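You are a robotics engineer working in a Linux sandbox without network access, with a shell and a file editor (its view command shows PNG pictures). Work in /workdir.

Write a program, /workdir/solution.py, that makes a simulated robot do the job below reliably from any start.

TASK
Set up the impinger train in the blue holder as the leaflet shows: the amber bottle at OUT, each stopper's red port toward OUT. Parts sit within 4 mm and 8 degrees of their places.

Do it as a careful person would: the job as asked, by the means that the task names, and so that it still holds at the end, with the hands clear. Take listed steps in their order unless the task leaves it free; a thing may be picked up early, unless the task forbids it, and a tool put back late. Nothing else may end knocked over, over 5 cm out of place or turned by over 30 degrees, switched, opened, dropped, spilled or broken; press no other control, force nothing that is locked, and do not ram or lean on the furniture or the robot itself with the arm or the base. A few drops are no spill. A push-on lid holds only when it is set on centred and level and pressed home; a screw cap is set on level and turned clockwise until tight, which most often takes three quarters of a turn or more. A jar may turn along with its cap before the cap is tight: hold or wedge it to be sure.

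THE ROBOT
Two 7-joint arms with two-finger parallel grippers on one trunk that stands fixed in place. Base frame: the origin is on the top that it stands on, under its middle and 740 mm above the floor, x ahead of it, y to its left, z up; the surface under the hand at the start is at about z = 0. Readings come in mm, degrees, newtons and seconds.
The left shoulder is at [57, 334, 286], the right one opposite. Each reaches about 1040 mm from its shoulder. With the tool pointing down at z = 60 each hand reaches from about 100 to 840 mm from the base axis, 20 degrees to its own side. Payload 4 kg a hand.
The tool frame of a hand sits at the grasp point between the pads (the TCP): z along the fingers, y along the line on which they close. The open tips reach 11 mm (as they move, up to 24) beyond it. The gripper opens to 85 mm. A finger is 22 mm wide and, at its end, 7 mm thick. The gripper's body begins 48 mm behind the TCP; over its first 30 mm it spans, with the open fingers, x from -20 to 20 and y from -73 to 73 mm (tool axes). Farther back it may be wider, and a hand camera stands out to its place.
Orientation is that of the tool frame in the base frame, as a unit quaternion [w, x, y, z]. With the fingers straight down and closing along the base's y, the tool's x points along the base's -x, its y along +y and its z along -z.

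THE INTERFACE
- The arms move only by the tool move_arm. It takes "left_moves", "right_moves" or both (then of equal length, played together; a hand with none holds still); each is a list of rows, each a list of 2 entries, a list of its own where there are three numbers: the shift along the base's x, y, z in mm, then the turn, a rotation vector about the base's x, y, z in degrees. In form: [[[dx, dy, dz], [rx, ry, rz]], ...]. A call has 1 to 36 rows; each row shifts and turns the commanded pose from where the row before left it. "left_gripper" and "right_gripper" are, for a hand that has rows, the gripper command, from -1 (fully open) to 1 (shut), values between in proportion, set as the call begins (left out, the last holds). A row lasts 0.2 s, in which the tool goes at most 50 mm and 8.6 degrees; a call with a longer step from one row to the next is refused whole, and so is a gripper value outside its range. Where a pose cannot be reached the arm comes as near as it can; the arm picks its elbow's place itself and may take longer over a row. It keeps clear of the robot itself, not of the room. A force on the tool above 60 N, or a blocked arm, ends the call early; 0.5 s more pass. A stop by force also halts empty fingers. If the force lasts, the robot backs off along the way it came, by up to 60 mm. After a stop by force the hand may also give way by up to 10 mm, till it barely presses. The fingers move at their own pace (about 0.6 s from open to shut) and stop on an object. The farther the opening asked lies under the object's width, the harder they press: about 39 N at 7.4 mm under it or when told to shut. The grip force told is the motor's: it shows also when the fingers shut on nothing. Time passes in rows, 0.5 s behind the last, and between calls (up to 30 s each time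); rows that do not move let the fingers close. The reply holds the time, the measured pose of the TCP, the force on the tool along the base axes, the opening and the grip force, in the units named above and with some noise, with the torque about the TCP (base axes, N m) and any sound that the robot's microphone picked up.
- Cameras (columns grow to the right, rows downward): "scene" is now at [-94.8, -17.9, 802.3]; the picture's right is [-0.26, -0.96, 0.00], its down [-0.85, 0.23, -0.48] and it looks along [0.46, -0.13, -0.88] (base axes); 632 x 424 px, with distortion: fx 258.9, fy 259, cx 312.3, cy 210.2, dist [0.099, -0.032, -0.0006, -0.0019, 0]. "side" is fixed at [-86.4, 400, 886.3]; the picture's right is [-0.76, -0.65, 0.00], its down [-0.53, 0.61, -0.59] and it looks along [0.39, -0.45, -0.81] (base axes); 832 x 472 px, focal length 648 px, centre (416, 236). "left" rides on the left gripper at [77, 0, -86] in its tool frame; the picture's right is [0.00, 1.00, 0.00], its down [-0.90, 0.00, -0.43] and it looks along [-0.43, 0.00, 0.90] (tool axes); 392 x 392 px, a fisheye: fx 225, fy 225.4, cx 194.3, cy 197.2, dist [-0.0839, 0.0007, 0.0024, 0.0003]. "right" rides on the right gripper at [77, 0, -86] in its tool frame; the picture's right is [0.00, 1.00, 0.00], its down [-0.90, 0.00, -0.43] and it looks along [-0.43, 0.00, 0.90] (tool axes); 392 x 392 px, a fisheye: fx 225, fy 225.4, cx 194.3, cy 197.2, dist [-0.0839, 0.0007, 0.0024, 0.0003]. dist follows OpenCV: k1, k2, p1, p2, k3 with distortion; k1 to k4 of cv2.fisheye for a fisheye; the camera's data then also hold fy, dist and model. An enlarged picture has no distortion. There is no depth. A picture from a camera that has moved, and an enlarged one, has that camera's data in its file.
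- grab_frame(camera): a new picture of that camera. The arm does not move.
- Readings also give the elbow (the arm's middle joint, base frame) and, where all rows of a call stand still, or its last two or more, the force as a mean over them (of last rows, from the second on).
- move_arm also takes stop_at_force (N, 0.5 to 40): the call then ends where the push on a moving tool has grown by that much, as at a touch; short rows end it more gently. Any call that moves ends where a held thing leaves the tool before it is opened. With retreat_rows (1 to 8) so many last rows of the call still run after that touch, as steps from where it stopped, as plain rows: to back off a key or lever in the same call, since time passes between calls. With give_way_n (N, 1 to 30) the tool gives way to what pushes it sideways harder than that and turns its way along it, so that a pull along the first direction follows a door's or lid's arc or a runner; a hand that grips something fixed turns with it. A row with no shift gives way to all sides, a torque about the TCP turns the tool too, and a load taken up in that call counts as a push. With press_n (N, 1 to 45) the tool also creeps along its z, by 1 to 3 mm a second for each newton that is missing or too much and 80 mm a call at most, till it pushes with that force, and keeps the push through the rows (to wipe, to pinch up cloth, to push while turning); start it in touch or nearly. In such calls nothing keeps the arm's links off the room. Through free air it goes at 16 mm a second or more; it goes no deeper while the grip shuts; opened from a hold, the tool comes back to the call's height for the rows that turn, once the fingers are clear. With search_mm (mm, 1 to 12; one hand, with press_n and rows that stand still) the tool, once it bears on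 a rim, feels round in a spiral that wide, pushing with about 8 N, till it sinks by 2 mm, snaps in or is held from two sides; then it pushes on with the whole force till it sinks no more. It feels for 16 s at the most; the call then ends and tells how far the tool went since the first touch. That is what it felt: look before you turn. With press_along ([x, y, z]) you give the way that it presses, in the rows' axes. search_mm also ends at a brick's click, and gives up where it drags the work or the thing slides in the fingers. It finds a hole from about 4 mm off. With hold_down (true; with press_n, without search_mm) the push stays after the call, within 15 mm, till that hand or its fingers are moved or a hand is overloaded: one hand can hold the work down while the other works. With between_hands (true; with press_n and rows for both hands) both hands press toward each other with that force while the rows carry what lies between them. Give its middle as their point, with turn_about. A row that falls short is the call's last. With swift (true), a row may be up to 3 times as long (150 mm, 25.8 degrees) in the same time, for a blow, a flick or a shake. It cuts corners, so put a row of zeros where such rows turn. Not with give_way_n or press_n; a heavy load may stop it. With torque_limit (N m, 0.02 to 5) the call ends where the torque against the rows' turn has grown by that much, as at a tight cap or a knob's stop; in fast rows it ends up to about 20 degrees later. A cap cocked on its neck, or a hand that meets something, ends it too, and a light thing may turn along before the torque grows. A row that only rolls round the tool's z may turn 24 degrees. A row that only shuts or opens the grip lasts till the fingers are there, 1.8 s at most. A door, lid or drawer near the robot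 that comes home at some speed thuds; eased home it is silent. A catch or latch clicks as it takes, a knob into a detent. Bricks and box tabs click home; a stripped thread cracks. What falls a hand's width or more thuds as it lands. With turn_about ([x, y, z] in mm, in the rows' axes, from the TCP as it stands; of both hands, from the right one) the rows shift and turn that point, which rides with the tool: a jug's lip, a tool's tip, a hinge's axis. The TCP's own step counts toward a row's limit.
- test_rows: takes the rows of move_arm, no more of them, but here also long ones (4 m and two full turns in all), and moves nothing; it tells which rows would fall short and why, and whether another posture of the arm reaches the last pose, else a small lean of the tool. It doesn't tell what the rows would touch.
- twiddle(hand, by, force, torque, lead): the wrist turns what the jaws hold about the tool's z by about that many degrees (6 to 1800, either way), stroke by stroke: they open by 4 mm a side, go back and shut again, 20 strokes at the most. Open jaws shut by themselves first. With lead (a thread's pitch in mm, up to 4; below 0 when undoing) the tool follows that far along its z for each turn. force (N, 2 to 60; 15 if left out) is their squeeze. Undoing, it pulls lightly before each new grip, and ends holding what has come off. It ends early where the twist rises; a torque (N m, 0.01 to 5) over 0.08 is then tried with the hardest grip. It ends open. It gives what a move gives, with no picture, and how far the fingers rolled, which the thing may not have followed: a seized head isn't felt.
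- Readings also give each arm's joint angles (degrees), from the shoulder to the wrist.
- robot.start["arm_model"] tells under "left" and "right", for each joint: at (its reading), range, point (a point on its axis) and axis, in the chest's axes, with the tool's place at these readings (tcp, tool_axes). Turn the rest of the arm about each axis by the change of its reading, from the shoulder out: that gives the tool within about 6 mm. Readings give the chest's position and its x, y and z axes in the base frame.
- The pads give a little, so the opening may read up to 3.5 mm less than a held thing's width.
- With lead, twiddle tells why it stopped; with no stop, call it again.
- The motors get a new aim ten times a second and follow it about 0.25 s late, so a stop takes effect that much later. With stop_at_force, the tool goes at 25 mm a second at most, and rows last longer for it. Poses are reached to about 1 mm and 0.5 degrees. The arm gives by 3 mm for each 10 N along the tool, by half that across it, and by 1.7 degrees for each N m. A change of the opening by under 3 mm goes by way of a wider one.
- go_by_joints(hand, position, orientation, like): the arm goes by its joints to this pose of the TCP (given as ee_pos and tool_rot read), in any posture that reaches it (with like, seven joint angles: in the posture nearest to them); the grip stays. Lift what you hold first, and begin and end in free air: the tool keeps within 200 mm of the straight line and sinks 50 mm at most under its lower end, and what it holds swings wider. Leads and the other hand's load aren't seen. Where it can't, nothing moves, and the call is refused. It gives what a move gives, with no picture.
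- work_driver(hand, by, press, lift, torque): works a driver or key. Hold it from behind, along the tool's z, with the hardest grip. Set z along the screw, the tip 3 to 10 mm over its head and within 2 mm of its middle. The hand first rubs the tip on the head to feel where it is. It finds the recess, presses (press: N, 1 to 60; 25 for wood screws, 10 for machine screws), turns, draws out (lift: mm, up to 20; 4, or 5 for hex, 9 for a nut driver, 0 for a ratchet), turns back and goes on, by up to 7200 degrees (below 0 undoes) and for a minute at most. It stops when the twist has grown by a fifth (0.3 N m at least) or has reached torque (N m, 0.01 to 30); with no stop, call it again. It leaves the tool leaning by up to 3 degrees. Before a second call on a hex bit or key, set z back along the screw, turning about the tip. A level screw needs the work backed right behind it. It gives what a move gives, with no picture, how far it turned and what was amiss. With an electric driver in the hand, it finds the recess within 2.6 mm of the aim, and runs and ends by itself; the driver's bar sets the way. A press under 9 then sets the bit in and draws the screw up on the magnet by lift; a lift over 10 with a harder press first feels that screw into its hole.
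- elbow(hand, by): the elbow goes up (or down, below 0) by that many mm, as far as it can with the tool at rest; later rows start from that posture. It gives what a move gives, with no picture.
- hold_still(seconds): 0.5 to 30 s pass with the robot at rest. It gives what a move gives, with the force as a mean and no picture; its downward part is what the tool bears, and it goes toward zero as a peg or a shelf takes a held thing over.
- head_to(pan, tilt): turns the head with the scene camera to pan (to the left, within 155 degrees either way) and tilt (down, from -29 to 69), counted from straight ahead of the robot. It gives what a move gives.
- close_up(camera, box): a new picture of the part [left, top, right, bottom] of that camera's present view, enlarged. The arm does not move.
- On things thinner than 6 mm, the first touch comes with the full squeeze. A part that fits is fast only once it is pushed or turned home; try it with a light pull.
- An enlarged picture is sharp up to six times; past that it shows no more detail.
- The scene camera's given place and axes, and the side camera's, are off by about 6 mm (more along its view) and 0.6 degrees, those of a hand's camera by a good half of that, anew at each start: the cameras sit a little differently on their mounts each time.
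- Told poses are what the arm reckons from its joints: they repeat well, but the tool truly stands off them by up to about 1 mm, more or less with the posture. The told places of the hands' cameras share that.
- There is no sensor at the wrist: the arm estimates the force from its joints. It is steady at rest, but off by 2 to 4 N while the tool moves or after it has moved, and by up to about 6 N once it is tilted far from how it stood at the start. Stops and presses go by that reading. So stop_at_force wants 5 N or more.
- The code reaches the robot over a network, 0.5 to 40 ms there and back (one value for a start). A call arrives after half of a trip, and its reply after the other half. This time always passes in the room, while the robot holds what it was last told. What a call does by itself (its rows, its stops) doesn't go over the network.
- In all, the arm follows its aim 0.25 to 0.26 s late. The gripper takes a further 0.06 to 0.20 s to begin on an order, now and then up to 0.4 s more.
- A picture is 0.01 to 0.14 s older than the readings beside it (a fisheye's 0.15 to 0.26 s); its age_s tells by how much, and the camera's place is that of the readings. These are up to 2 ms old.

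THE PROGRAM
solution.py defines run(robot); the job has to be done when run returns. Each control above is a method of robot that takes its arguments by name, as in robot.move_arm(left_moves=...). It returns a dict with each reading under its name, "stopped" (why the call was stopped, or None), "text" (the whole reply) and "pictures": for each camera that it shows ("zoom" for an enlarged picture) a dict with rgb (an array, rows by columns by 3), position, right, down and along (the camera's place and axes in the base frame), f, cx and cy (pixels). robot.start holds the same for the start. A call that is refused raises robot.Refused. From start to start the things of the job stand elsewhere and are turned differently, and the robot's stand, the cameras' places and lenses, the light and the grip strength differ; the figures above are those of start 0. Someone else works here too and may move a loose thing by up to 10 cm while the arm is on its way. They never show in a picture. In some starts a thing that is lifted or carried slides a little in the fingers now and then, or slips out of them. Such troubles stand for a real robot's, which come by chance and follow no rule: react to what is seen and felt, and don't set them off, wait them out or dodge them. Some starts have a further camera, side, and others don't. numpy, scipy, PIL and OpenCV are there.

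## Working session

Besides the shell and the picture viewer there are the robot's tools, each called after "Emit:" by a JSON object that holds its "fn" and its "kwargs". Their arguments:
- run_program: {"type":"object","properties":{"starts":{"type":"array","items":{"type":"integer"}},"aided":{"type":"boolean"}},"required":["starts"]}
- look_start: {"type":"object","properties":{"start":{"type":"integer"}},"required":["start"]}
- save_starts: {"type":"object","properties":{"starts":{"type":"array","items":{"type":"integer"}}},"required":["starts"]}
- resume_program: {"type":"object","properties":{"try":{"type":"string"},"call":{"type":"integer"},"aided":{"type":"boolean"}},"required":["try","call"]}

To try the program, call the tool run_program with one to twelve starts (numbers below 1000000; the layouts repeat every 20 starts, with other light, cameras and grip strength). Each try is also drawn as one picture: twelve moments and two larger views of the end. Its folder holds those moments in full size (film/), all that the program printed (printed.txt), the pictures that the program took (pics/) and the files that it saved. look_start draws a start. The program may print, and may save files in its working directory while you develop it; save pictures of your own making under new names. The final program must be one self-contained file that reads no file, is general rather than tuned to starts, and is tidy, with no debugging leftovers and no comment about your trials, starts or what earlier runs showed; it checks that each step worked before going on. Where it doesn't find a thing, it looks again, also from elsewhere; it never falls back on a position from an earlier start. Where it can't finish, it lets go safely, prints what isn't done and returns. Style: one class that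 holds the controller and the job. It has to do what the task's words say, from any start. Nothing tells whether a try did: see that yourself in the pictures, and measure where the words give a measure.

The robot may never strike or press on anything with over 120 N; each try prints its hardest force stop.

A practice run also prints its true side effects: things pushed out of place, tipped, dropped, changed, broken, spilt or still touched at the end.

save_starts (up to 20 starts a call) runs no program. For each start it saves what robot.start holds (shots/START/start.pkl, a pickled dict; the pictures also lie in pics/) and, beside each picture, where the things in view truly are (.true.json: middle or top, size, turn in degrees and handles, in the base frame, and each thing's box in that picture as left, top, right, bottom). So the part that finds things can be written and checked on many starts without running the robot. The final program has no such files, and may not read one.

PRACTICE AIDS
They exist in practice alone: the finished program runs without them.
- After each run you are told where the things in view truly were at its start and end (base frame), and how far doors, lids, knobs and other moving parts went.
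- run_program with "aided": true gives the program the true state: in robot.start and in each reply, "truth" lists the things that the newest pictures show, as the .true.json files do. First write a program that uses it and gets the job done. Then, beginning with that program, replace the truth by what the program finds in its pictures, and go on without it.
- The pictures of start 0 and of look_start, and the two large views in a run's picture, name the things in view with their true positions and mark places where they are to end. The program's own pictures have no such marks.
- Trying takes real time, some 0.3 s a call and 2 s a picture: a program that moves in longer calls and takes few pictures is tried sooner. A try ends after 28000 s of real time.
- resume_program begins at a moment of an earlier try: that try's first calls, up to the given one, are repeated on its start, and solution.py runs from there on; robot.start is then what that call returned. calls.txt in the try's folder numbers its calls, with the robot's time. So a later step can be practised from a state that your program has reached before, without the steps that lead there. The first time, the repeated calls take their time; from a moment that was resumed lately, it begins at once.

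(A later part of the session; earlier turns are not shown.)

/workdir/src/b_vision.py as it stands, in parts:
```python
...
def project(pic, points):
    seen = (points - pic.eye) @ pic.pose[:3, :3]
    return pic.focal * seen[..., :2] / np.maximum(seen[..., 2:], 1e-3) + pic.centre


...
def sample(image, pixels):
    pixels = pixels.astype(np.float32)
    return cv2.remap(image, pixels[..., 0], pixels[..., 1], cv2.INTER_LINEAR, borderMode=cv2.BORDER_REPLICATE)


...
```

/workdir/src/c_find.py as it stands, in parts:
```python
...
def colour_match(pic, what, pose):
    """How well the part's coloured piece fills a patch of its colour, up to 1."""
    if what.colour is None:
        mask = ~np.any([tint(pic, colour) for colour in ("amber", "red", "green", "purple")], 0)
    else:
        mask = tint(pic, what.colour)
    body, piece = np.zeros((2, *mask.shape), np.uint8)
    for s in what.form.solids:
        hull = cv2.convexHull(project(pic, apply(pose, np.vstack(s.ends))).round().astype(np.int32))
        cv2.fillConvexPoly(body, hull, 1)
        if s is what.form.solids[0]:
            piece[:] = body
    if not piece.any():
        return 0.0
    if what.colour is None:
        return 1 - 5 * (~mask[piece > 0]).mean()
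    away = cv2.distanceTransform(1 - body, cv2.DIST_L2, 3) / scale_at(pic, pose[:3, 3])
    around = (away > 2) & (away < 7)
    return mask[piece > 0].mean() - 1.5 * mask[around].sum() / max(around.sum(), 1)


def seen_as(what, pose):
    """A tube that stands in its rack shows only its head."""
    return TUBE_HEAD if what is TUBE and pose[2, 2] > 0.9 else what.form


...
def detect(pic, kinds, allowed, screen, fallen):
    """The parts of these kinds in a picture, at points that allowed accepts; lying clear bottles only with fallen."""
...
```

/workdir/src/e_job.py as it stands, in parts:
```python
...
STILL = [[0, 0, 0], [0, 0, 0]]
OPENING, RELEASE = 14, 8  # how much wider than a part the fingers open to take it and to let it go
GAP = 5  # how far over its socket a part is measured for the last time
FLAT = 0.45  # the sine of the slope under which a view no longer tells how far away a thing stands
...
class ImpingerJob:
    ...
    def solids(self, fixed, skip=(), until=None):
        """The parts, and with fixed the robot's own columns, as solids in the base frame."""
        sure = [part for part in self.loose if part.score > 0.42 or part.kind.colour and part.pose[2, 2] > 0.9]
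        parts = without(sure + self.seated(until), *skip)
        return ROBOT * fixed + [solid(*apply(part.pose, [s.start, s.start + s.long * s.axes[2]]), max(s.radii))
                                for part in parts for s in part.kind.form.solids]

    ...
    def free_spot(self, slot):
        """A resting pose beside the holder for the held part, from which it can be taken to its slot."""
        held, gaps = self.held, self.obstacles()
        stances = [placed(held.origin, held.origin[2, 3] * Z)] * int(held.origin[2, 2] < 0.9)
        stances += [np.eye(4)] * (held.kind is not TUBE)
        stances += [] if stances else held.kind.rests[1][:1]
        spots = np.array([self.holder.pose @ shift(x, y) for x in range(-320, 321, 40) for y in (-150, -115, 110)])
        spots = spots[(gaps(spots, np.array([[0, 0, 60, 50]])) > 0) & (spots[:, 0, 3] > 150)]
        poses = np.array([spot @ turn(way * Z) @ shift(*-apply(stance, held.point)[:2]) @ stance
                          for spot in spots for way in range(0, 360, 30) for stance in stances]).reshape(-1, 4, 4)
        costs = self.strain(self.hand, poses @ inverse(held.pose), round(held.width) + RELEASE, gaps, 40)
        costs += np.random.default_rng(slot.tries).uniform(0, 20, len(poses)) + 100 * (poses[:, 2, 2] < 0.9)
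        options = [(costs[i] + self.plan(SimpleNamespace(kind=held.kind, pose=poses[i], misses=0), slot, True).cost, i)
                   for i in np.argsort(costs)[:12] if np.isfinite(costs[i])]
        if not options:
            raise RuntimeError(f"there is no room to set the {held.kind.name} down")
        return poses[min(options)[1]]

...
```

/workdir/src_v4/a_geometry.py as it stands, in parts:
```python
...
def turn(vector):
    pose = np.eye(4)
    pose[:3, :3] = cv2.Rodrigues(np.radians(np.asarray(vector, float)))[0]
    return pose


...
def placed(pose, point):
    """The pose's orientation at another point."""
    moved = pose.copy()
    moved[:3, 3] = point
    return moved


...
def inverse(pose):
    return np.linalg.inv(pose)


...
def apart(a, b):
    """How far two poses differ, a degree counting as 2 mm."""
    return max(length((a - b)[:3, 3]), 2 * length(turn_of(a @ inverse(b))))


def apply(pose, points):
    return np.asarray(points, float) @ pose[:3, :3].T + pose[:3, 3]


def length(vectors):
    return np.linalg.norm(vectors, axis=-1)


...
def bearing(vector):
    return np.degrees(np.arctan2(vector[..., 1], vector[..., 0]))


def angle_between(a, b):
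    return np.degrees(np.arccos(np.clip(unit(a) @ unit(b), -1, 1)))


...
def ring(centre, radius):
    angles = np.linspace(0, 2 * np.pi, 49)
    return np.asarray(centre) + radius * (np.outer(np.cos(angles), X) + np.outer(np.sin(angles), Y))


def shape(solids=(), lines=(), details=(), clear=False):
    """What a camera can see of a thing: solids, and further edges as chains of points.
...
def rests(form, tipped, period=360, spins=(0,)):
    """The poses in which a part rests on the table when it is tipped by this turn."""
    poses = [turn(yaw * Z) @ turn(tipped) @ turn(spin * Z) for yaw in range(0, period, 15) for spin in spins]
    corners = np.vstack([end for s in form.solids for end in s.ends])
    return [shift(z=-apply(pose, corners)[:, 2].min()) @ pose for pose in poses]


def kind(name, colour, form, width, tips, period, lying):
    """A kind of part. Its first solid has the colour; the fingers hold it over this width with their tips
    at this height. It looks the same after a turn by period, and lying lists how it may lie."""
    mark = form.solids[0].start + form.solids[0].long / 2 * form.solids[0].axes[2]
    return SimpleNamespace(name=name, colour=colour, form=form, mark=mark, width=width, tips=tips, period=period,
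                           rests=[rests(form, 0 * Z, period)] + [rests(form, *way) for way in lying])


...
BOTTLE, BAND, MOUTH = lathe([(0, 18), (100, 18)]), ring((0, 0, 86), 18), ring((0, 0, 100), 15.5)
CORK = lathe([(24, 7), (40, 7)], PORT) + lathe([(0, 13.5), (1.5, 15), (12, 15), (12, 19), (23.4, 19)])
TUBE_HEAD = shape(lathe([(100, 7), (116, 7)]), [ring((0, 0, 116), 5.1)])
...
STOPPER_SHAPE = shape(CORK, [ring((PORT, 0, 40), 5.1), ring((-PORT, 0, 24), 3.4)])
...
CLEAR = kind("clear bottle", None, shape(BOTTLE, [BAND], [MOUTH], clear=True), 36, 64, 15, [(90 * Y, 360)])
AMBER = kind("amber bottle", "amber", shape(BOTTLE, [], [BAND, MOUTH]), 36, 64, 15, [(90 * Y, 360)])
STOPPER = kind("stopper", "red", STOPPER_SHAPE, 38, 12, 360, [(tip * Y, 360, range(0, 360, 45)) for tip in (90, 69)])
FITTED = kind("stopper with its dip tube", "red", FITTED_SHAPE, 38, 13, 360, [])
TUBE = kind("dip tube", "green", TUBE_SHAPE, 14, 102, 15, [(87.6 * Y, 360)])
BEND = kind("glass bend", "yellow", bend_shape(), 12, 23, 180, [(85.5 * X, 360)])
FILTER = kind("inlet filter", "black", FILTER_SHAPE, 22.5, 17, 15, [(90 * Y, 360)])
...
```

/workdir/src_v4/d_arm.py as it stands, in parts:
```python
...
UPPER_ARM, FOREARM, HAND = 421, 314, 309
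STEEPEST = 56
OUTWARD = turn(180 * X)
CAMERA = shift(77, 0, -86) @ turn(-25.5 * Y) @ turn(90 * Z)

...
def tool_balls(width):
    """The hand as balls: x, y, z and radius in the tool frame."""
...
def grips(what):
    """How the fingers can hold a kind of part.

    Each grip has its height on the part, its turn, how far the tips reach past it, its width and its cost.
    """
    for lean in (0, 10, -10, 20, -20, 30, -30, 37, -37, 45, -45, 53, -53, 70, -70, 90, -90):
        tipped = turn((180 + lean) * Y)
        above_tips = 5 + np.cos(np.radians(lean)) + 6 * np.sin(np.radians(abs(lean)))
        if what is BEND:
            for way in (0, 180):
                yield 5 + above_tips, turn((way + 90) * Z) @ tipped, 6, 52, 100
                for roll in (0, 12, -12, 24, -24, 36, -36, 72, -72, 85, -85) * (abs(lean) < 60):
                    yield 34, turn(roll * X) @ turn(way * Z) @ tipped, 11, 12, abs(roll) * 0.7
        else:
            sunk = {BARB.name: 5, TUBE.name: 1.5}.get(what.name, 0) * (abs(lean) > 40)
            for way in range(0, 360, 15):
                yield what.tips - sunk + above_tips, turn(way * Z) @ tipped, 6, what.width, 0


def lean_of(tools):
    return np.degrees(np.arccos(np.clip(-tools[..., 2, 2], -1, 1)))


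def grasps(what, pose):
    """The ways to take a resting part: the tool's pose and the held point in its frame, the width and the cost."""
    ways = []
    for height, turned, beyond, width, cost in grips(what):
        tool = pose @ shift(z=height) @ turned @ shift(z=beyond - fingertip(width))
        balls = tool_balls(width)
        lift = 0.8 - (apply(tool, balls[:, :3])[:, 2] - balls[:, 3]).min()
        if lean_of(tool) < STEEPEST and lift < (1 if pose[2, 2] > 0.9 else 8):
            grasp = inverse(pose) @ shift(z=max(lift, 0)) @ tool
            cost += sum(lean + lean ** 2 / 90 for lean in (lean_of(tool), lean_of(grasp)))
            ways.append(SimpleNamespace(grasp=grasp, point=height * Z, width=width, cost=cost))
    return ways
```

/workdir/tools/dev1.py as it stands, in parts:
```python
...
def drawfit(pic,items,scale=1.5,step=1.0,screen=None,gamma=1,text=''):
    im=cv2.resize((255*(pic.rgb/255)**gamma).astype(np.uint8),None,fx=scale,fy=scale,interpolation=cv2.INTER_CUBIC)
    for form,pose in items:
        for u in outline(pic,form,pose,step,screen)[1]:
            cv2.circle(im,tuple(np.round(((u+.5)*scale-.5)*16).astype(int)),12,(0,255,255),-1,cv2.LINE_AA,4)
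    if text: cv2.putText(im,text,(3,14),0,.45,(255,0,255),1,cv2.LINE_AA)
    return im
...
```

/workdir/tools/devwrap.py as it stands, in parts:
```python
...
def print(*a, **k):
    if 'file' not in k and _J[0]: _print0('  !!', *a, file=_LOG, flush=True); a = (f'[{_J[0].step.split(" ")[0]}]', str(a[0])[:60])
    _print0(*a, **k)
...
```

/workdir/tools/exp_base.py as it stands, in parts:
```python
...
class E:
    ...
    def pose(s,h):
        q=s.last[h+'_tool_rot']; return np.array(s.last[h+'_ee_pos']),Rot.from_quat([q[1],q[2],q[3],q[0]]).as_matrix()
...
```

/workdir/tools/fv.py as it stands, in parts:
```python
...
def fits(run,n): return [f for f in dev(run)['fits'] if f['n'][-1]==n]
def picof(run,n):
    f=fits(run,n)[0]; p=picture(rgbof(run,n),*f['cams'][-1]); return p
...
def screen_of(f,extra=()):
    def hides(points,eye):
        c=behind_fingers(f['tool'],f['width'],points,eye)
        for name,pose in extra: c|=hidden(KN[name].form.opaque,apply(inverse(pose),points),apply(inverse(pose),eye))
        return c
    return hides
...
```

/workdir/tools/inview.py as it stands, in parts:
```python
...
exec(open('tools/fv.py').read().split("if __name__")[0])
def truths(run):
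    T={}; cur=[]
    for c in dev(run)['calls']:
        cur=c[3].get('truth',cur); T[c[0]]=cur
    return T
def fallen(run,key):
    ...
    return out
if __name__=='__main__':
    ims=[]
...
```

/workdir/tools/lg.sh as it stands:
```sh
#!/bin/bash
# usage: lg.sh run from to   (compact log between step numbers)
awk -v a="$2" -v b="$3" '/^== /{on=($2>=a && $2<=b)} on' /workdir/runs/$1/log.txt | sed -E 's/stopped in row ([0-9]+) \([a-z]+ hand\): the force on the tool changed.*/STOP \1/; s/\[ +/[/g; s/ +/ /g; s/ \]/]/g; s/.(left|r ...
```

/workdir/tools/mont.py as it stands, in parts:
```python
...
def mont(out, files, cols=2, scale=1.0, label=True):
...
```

View /workdir/tmp/a.png

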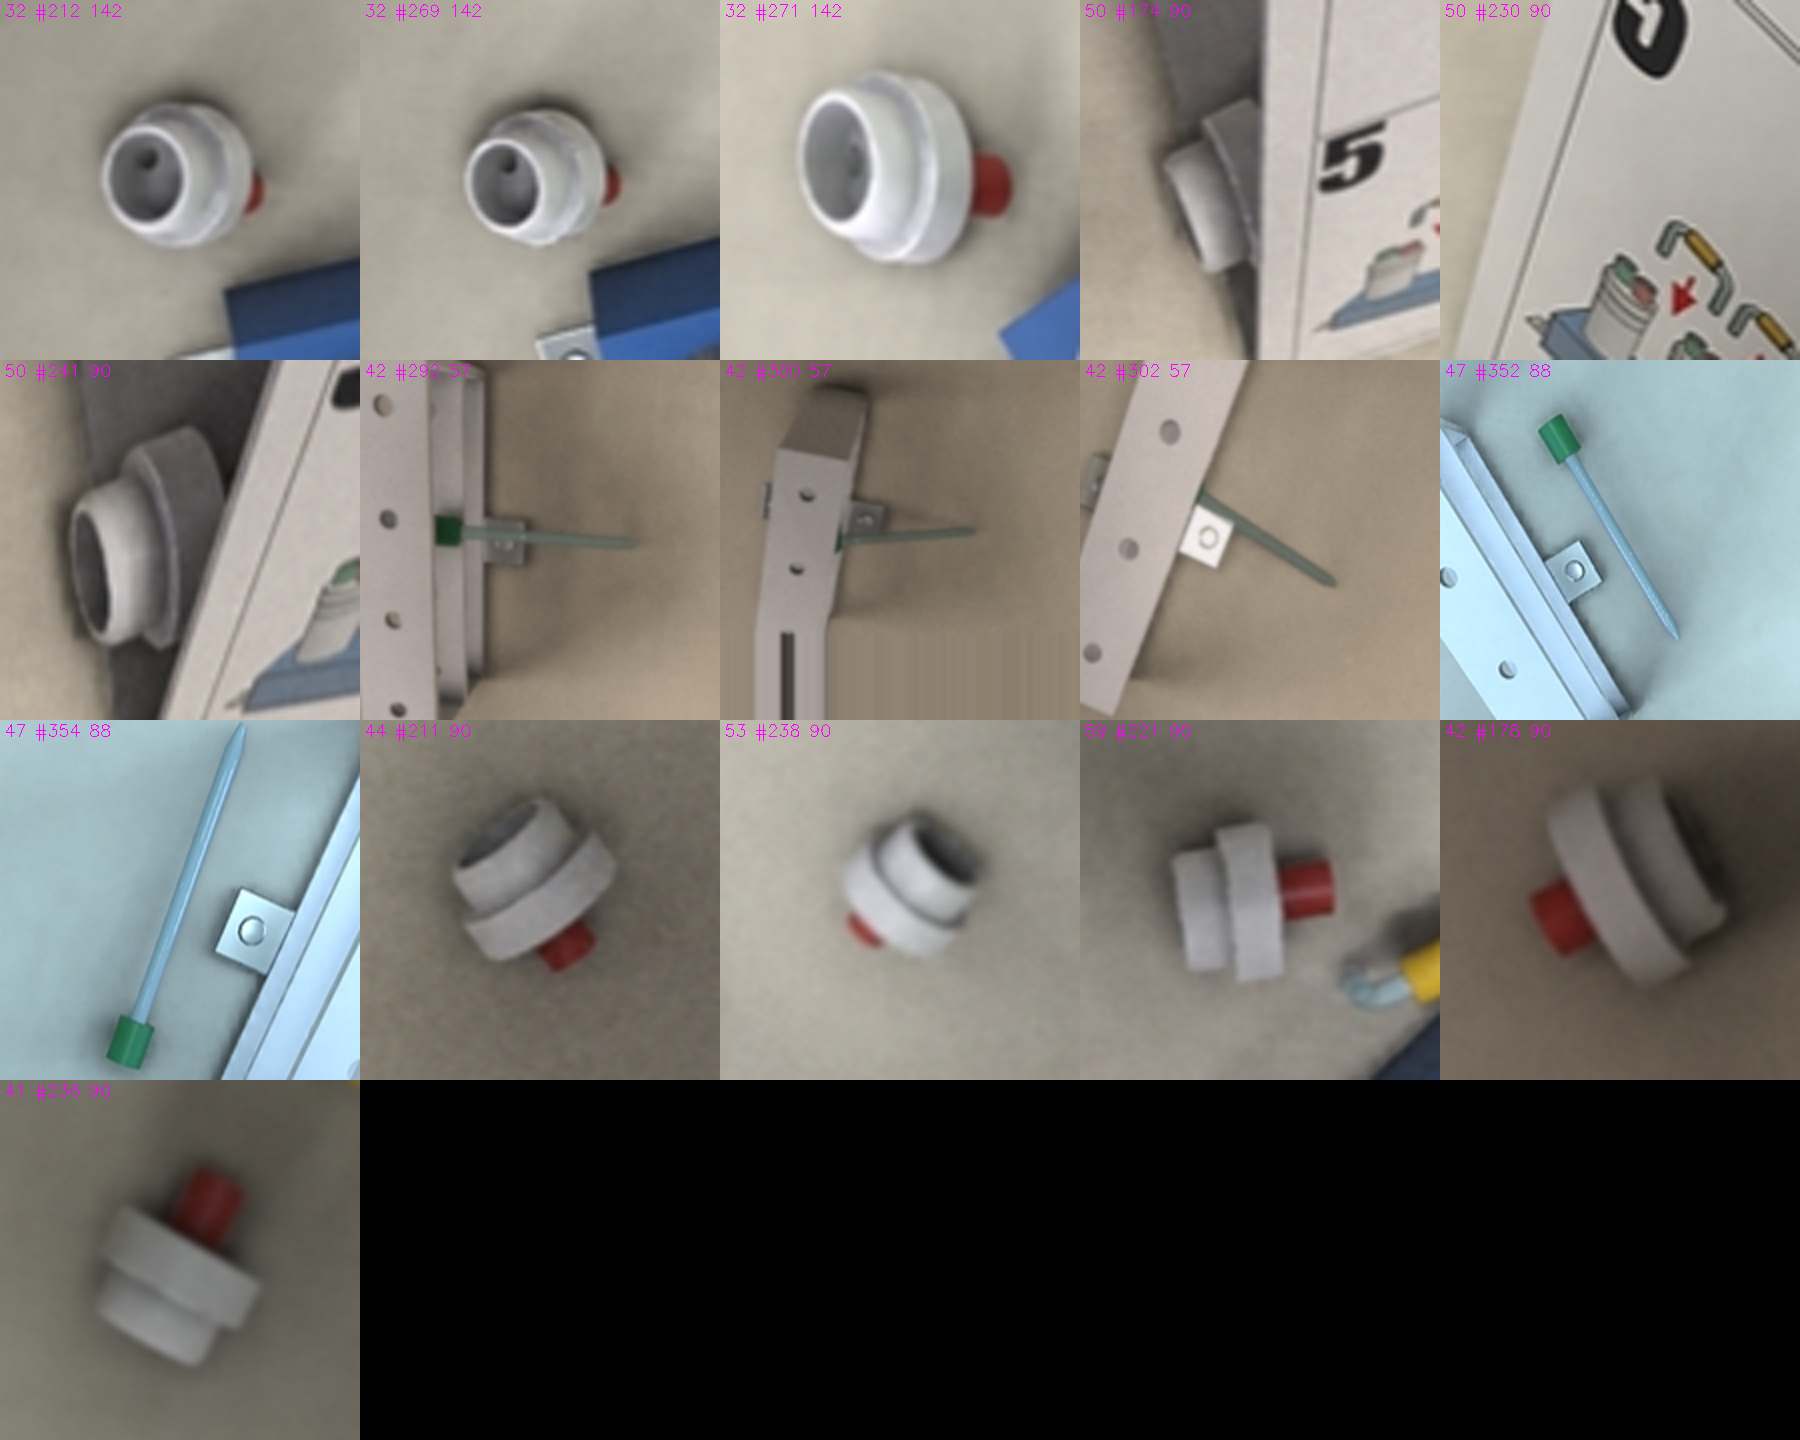

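```bash
cd /workdir; tools/lg.sh 012_start47 11 11 | grep -vE "^[0-9]+ t[0-9]+ [lr] (go_b|[0-9]+ \[[^]]*\] ->)" | cut -c1-150 | sed -n 12,62p; echo; tools/lg.sh 012_start44 16 16 | grep -vE "^[0-9]+ t[0-9]+ [lr] (go_b|[0-9]+ \[[^]]*\] ->)" | cut -c1-150 | sed -n 10,42p
```

```text
348 t1136 r 3 [0 0 0] {g0.15} -> [289.9 201.1 267.3] F [0 0.6 0.5] w 36.0 0.1 
== 11 fill dip tube try 2 real 2153 cpu 481
351 t1147 l 14 [-27.4 -409.2 -108.2] {g-1.0} -> [272.2 211.4 311.7] F [0.2 0.4 -0.5] w 84.8 0.1 
 note #352 dip_L(290,204):63
353 t1152 l 19 [144 2.8 -72] {g-0.41} -> [416.2 213.4 239] F [-0.2 1.1 -1.3] w 60.0 0.1 
 note #354 dip_L(291,204):63
 take dip tube [290.7 203.7 2.8] left cost 247 lean 44/53 w 14
355 t1156 l 16 [19.2 -30 -182.8] {g0.34} -> [435.8 183.9 56.1] F [-2.7 1.7 -0.5] w 28.0 0.1 
 fit #356 grip dip tube s 0.67 d [0.6 -1.4 0] r [0 0 0.1] c [349.2 203.6 5.3] err [2.2 -0.4 0.3] yaw 1.4/92.0 tilt 87.6/88
357 t1159 l 12 [-22.8 14 -28.4] {saf9} -> [415.8 196 32.1] F [-2.9 2.2 1.8] w 27.6 0.0 STOP 12
 !! the fingers met something on their way to the dip tube
358 t1160 l 3 [0 0 0] {g0.16} -> [415.9 196 32.5] F [-1.9 2.3 2.1] w 35.6 0.1 
== 11 fill dip tube try 3 real 2176 cpu 482
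360 t1171 l 36 [-7.2 -6.2 71.7] {g-0.41} -> [409 189.2 232.5] F [-0.2 0.3 -1] w 60.8 0.0 
361 t1173 l 5 [1.2 -1.7 6.1] {g-0.41} -> [409.8 188.3 238.3] F [-1.5 -0.1 -1.6] w 60.8 0.0 
 note #362 dip_L(291,204):67
 take dip tube [291 203.6 2.8] left cost 272 lean 44/53 w 14
363 t1181 l 36 [21.9 -4.7 -62.6] {g0.34} -> [431.6 183.2 175.1] F [-1.4 1.8 1] w 27.6 0.0 
364 t1183 l 11 [3.5 -1.8 -119.8] {g0.34} -> [435.1 181.5 55.9] F [-1.4 2 1.8] w 27.6 0.0 
 fit #365 grip dip tube s 0.61 d [0.5 -0.6 0] r [0 0 0.7] c [349.4 202.8 5.3] err [2.4 -1.2 0.3] yaw 1.2/92.0 tilt 87.6/88
366 t1187 l 12 [-22.3 15.3 -28.1] {saf9} -> [415.7 195 31.8] F [-2.1 2 1.8] w 27.6 0.1 STOP 12
 !! the fingers met something on their way to the dip tube
367 t1188 l 3 [0 0 0] {g0.16} -> [415.7 195 32.2] F [-1.8 2.7 3.1] w 35.6 0.0 
== 11 fill dip tube try 4 real 2198 cpu 483
369 t1194 l 10 [1.9 16.7 78.1] {g-0.41} -> [417.7 211.3 239.8] F [-1.1 -1.2 -1.3] w 60.4 0.0 
 note #370 dip_L(291,203):65
 take dip tube [290.7 202.9 2.8] left cost 266 lean 44/53 w 14
371 t1198 l 16 [17.7 -28.6 -183.1] {g0.34} -> [435 182.8 56.1] F [-2.2 0.7 2] w 28.4 0.1 
 fit #372 grip dip tube s 0.77 d [0.5 0.8 0] r [0 0 1.1] c [349.1 204.1 5.3] err [2.1 0.1 0.3] yaw 2.4/92.0 tilt 87.6/88
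373 t1201 l 13 [-22.5 16.5 -28.4] {saf9} -> [415.4 196.8 32.2] F [-1.3 1.1 1.5] w 28.4 0.1 STOP 13
 !! the fingers met something on their way to the dip tube
374 t1202 l 3 [0 0 0] {g0.14} -> [415.3 196.9 32.5] F [-3.5 0.9 2.1] w 36.4 0.0 
== 11 fill dip tube try 5 real 2213 cpu 484
376 t1208 l 10 [2 17.5 77.7] {g-0.41} -> [416.9 214 239.5] F [0.1 -0.4 -1.3] w 60.4 0.0 
 note #377 dip_L(291,203):63
 take dip tube [290.7 203.5 2.8] left cost 311 lean 44/53 w 14
378 t1212 l 16 [18.2 -31.1 -183] {g0.34} -> [434.6 182.6 55.5] F [0.2 0.2 0.5] w 28.4 0.0 
 fit #379 grip dip tube s 0.62 d [0.8 -1.7 0] r [0 0 -0.2] c [349.4 203.1 5.3] err [2.4 -0.9 0.3] yaw 1.0/92.0 tilt 87.6/88
380 t1216 l 12 [-22.2 13.9 -28.3] {saf9} -> [415.8 195 32.2] F [-1.1 0.9 2.6] w 28.4 0.1 STOP 12
 !! the fingers met something on their way to the dip tube
381 t1217 l 3 [0 0 0] {g0.14} -> [415.9 195 32.6] F [-1.7 1.6 2.4] w 36.4 0.1 
== 11 fill dip tube try 6 real 2227 cpu 485
383 t1226 l 26 [-36.5 8.4 77.7] {g-0.41} -> [379.1 203.5 239.6] F [-0.7 1.3 -1.2] w 60.4 0.2 
 note #384 dip_L(291,204):68
 take dip tube [290.9 203.7 2.8] left cost 326 lean 44/53 w 14
385 t1233 l 32 [56.3 -19.8 -183] {g0.34} -> [435.3 183.6 57.3] F [-1.6 1 1.6] w 28.4 0.0 
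 fit #386 grip dip tube s 0.66 d [0.6 -1.6 0] r [0 0 0] c [349.4 203.5 5.3] err [2.4 -0.5 0.3] yaw 1.2/92.0 tilt 87.6/88
387 t1236 l 12 [-22.6 13.9 -28.8] {saf9} -> [414.7 196.3 31.5] F [1.3 -2.4 6.2] w 28.4 0.1 
 fit #388 grip dip tube s 0.62 d [-0.4 -0.5 0] r [0 0 -0.1] c [349 203.1 5.3] err [2 -0.9 0.3] yaw 1.1/92.0 tilt 87.6/88
389 t1238 l 4 [-2.2 0.6 -3.3] {saf9} -> [412.7 196.3 29] F [0.5 -2.2 7.9] w 29.2 0.1 
390 t1239 l 4 [0 0 0] {g0.88} -> [412.3 199 28.5] F [-0.9 2 7.6] w 10.0 26.1 

387 t892 l 4 [0 0 0] {g0.29} -> [449.6 -166 123.9] F [-0.1 -1 0.3] w 30.4 0.1 
 !! TEST drop of hose barb at [449.6 -166 123.9]
388 t893 l 3 [0 0 0] {g0.1} -> [449.7 -166 123.9] F [-0.7 -1 0.9] w 38.4 0.2 
== 16 fill hose barb try 2 real 1662 cpu 150
391 t905 r 15 [130.8 446.3 -108.1] {g-1.0} -> [430.6 -173.3 311.8] F [0 -2.1 -0.4] w 85.2 0.2 
 note #392 hose_L(430,-194):36
393 t907 r 7 [-22.8 -55.6 -71.8] {g-0.41} -> [407.6 -229.5 240.7] F [0.7 -0.4 0.1] w 60.4 0.2 
 note #394 hose_L(431,-195):42
 take hose barb [430.9 -195.1 7.8] right cost 183 lean 40/53 w 16
395 t911 r 14 [4.9 -20.2 -181.8] {g0.29} -> [412.4 -249.1 58] F [0.4 -1.4 1.3] w 30.4 0.1 
 fit #396 grip hose barb s 0.67 d [0.4 -1.8 -1] r [46 1.2 -4.7] c [417.4 -214.3 6.7] yaw -32.6 tilt 92.9
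397 t914 r 14 [2.2 24.7 -32.3] {saf9} -> [414.3 -227.9 29.5] F [-0.3 -1.9 1.5] w 30.0 0.1 STOP 14
 !! the fingers met something on their way to the hose barb
398 t916 r 3 [0 0 0] {g0.11} -> [414.2 -227.8 29.9] F [-1.4 -1.8 1.6] w 38.0 0.2 
== 16 fill hose barb try 3 real 1682 cpu 151
400 t925 r 27 [14.9 31.5 80.3] {g-0.41} -> [429.6 -196.5 238.9] F [-0.6 -1.2 -1.5] w 60.0 0.0 
 note #401 hose_L(430,-195):47
 take hose barb [430.2 -195.4 7.8] right cost 199 lean 40/53 w 16
402 t932 r 33 [-16.5 -53.7 -181] {g0.29} -> [412.3 -250.4 58.5] F [0.6 -2.8 1.1] w 30.0 0.0 
 fit #403 grip hose barb s 0.67 d [0.2 0.2 0.2] r [45.8 1.3 -5.6] c [418.8 -215.6 7.9] yaw -32.4 tilt 93.3
404 t936 r 14 [3.6 24 -31.3] {saf9} -> [416.7 -228.2 29.5] F [0.5 -1.8 2.5] w 30.0 0.2 STOP 14
 !! the fingers met something on their way to the hose barb
405 t937 r 3 [0 0 0] {g0.11} -> [416.6 -228.2 29.9] F [-2.6 -1.7 2.1] w 38.0 0.0 
== 16 fill hose barb try 4 real 1701 cpu 151
407 t946 r 27 [14 30.5 80.6] {g-0.41} -> [430.4 -197 240.2] F [-0.8 -1.3 -0.8] w 60.4 0.1 
 note #408 hose_L(430,-195):48
 take hose barb [430 -195 7.8] right cost 205 lean 46/53 w 16
409 t954 r 33 [-7.7 -57.8 -184.1] {g0.29} -> [422.3 -254.7 55.1] F [-0.5 -3 0.2] w 30.4 0.1 
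 fit #410 grip hose barb s 0.65 d [0.6 -0.6 0.2] r [-13.9 -0.5 -3.7] c [417.9 -215.2 8] yaw -71.8 tilt 89.1
411 t957 r 13 [-3.4 28.7 -27.1] {saf9} -> [419.3 -229.6 32.5] F [0.1 -2.9 2] w 30.0 0.1 STOP 12
 !! the fingers met something on their way to the hose barb
412 t958 r 3 [0 0 0] {g0.11} -> [419.3 -229.9 32.6] F [0.2 0.3 3.8] w 38.0 0.0 
== 16 fill hose barb try 5 real 1720 cpu 152
```

```bash
cd /workdir; cat > tools/t33.py <<'E'
exec(open('tools/fv.py').read().split("if __name__")[0])
from scipy.signal import find_peaks
for run,n in (('012_start49',134),('012_start41',128),('012_start40',158),('012_start40',113),('012_start47',145)):
    f=fits(run,n)[0]; pic=picof(run,n); P=f['pose']; zs=np.arange(-5,106,.25)
    up=P[2,:3]; side=np.cross(up,Z)
    pts=np.array([[18*(np.cos(a)*up+np.sin(a)*side)+z*Z for z in zs] for a in np.radians([-30,-15,0,15,30])])
    v=np.median(sample(pic.rgb.astype(np.float32),project(pic,apply(P,pts))).mean(2),0)
    pk,pr=find_peaks(v,prominence=12,width=1); print(run,n,zs[pk].tolist(),(pr['widths']/4).round(1).tolist(),pr['prominences'].round().tolist())
E
python tools/t33.py
```

```text
012_start49 134 [9.0, 22.75, 37.75, 52.75, 67.75] [12.8, 1.1, 1.1, 1.1, 1.0] [22.0, 155.0, 152.0, 156.0, 155.0]
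012_start41 128 [23.25, 38.25, 53.25, 68.25, 87.75] [1.5, 1.5, 1.5, 1.4, 3.6] [116.0, 120.0, 122.0, 122.0, 21.0]
012_start40 158 [1.5, 22.25, 37.25, 52.0, 67.0] [12.8, 1.1, 1.3, 1.3, 1.1] [24.0, 54.0, 38.0, 68.0, 41.0]
012_start40 113 [10.25, 22.5, 37.25, 52.25, 60.75, 67.25] [13.4, 1.2, 1.1, 1.0, 1.0, 1.1] [72.0, 73.0, 62.0, 64.0, 13.0, 59.0]
012_start47 145 [31.75, 46.75, 54.25, 61.75, 77.0, 86.5] [0.8, 1.0, 0.6, 0.8, 0.8, 4.9] [89.0, 119.0, 13.0, 85.0, 86.0, 32.0]
```

```bash
cd /workdir; cp -r src src_v5; cat > tools/sub.py <<'E'
def sub(f,a,b,n=1):
    s=open(f).read(); assert s.count(a)>=1,(f,a); assert n!=1 or s.count(a)==1,(f,a,s.count(a)); open(f,'w').write(s.replace(a,b))
G='src/a_geometry.py'; J='src/e_job.py'; F='src/c_find.py'; V='src/b_vision.py'; A='src/d_arm.py'; S='src/d_station.py'
E
python - <<'E'
exec(open('tools/sub.py').read())
sub(G,'''CORK = lathe''','''BOTTLE_SIDE = shape(BOTTLE, [BAND] + [ring((0, 0, z), 18) for z in (32, 47, 62, 77)])
CORK = lathe''')
sub(G,'''STOPPER = kind("stopper", "red", STOPPER_SHAPE, 38, 12, 360, [(tip * Y, 360, range(0, 360, 45)) for tip in (90, 69)])''',
'''STOPPER = kind("stopper", "red", STOPPER_SHAPE, 38, 12, 360,
               [(tip * Y, 360, range(0, 360, 45)) for tip in (90, 69)] + [(-142 * Y, 360)])''')
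sub(F,'''    """A tube that stands in its rack shows only its head."""
    return TUBE_HEAD if what is TUBE and pose[2, 2] > 0.9 else what.form''',
'''    """A tube that stands in its rack shows only its head; a lying bottle's graduation tells its ends apart."""
    if pose[2, 2] > 0.9:
        return TUBE_HEAD if what is TUBE else what.form
    return BOTTLE_SIDE if what is CLEAR or what is AMBER else what.form''')
sub(F,'''        if s is what.form.solids[0]:
            piece[:] = body
''','''        if s is what.form.solids[0]:
            piece[:] = body
        elif what is STOPPER and apply(inverse(pose), pic.eye)[2] < 0:
            cv2.fillConvexPoly(piece, hull, 0)
''')
sub(A,'''STEEPEST = 56
''','''STEEPEST = 56
OPENING, RELEASE = 14, 8  # how much wider than a part the fingers open to take it and to let it go
''')
sub(J,'''OPENING, RELEASE = 14, 8  # how much wider than a part the fingers open to take it and to let it go
''','')
sub(A,'70, -70, 90, -90):','70, -70, 90, -90, 110, -110):')
sub(A,'''        balls = tool_balls(width)
''','''        balls = np.vstack([tool_balls(width), tool_balls(width + OPENING)])
''')
sub(A,'''            cost += sum(lean + lean ** 2 / 90 for lean in (lean_of(tool), lean_of(grasp)))
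''','''            cost += sum(lean + lean ** 2 / 90 for lean in (lean_of(tool), lean_of(grasp))) + 12 * max(lift, 0)
''')
sub(J,'''        stances = [placed(held.origin, held.origin[2, 3] * Z)] * int(held.origin[2, 2] < 0.9)
        stances += [np.eye(4)] * (held.kind is not TUBE)
        stances += [] if stances else held.kind.rests[1][:1]
''','''        lying = held.kind.rests[1][0]
        lying = lying @ turn((bearing(-lying[2]) - bearing(held.pose[2])) * (held.kind is not BEND) * Z)
        stances = [lying] if held.kind is TUBE else [np.eye(4), lying]
''')
E
cat > tools/t34.py <<'E'
# replay detection of fallen things
exec(open('tools/inview.py').read().split("if __name__=='__main__'")[0].replace("""exec(open('tools/fv.py').read().split("if __name__")[0])""","")) if 0 else None
exec(open('tools/fv.py').read().split("if __name__")[0])
src=open('tools/inview.py').read(); exec(src[src.index('def truths'):src.rindex('if __name__')])
K={'clear':CLEAR,'amber':AMBER,'stopper':STOPPER,'dip':TUBE,'filter':FILTER,'bend':BEND}
ims=[]
for a in sys.argv[1:]:
    run,key,m=a.split(':'); what=K[key]; res=[]
    for n,t,f,px in fallen(run,key)[:int(m)]:
        pic=picof(run,n); sc=screen_of(f); t0=time.time()
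        F=detect(pic,[what],lambda p,e: length((p-t['centre'])[:2])<70,sc,True)
        old=[round(s,2) for nm,p,s in f['finds'] if nm==what.name and p[2,2]<.9]
        h={'clear':50,'amber':50,'dip':58,'filter':23}.get(key,20)
        F=[p for p in F if length(apply(p.pose,h*Z)-t['centre'])<40]
        res.append(f"#{n} {old}->"+' '.join(f"{p.score:.2f} e{length(apply(p.pose,h*Z)-t['centre']):.0f} b{bearing(p.pose[:3,2]):.0f} t{angle_between(p.pose[:3,2],Z):.0f}" for p in F))
        if len(res)==1 or not F: ims.append(drawfit(pic,[(seen_as(what,p.pose),p.pose) for p in F],1,3,text=f'{run[9:]} {n}'))
    print(run,key,' | '.join(res))
mont('tmp/a.png',ims[:15],5)
E
python tools/t34.py 012_start40:clear:8 012_start41:amber:4 012_start49:amber:3 012_start46:clear:5 012_start47:clear:5 012_start55:clear:5 012_start59:clear:6 012_start32:stopper:10 012_start53:stopper:3 012_start44:stopper:2
```

```text
012_start40 clear #107 [np.float64(0.49)]->0.53 e2 b27 t90 | #109 []-> | #111 [np.float64(0.5)]->0.58 e0 b26 t90 | #154 []->0.45 e3 b44 t90 | #156 [np.float64(0.48)]->0.59 e3 b44 t90
012_start41 amber #123 [np.float64(0.58)]->0.58 e3 b-152 t90 | #125 [np.float64(0.56)]->0.59 e2 b-152 t90 | #154 [np.float64(0.56)]->0.59 e3 b148 t90
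012_start49 amber #129 [np.float64(0.54)]->0.55 e1 b29 t90 | #131 [np.float64(0.53)]->0.57 e1 b30 t90 | #175 [np.float64(0.68)]->0.66 e16 b-77 t90
012_start46 clear #71 [np.float64(0.44)]->0.48 e2 b-178 t90 | #108 [np.float64(0.57)]->0.55 e1 b-178 t90 | #123 [np.float64(0.47)]->0.50 e1 b122 t90
012_start47 clear #71 []->0.44 e2 b-178 t90 | #129 [np.float64(0.58)]->0.56 e0 b-175 t90 | #132 [np.float64(0.53)]->0.54 e2 b-177 t90 | #142 [np.float64(0.6)]->0.54 e2 b-177 t90
012_start55 clear #76 [np.float64(0.56)]->0.50 e1 b-134 t90 | #115 [np.float64(0.44)]->0.50 e1 b-133 t90 | #130 [np.float64(0.57)]->0.61 e1 b-101 t90
012_start59 clear #111 [np.float64(0.51)]->0.56 e1 b-150 t90 | #114 [np.float64(0.44)]->0.51 e1 b-150 t90 | #131 []->0.59 e2 b-80 t90 | #133 []->0.48 e3 b-78 t90 | #143 []-> | #151 [np.float64(0.65)]->0.67 e1 b-81 t90
012_start32 stopper #212 []-> | #269 []-> | #271 []->0.60 e2 b-117 t142 | #279 []-> | #293 []-> | #301 []->0.61 e2 b-119 t142 | #303 []->0.51 e3 b-119 t142 | #351 []-> | #353 []->0.67 e2 b-119 t142 | #378 []->
012_start53 stopper #238 []-> | #240 [np.float64(0.42)]->0.42 e2 b-169 t90 | #255 [np.float64(0.57)]->0.57 e1 b-168 t90
012_start44 stopper #211 [np.float64(0.42)]->0.58 e0 b-119 t90 | #213 [np.float64(0.59)]->0.59 e1 b-119 t90
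```

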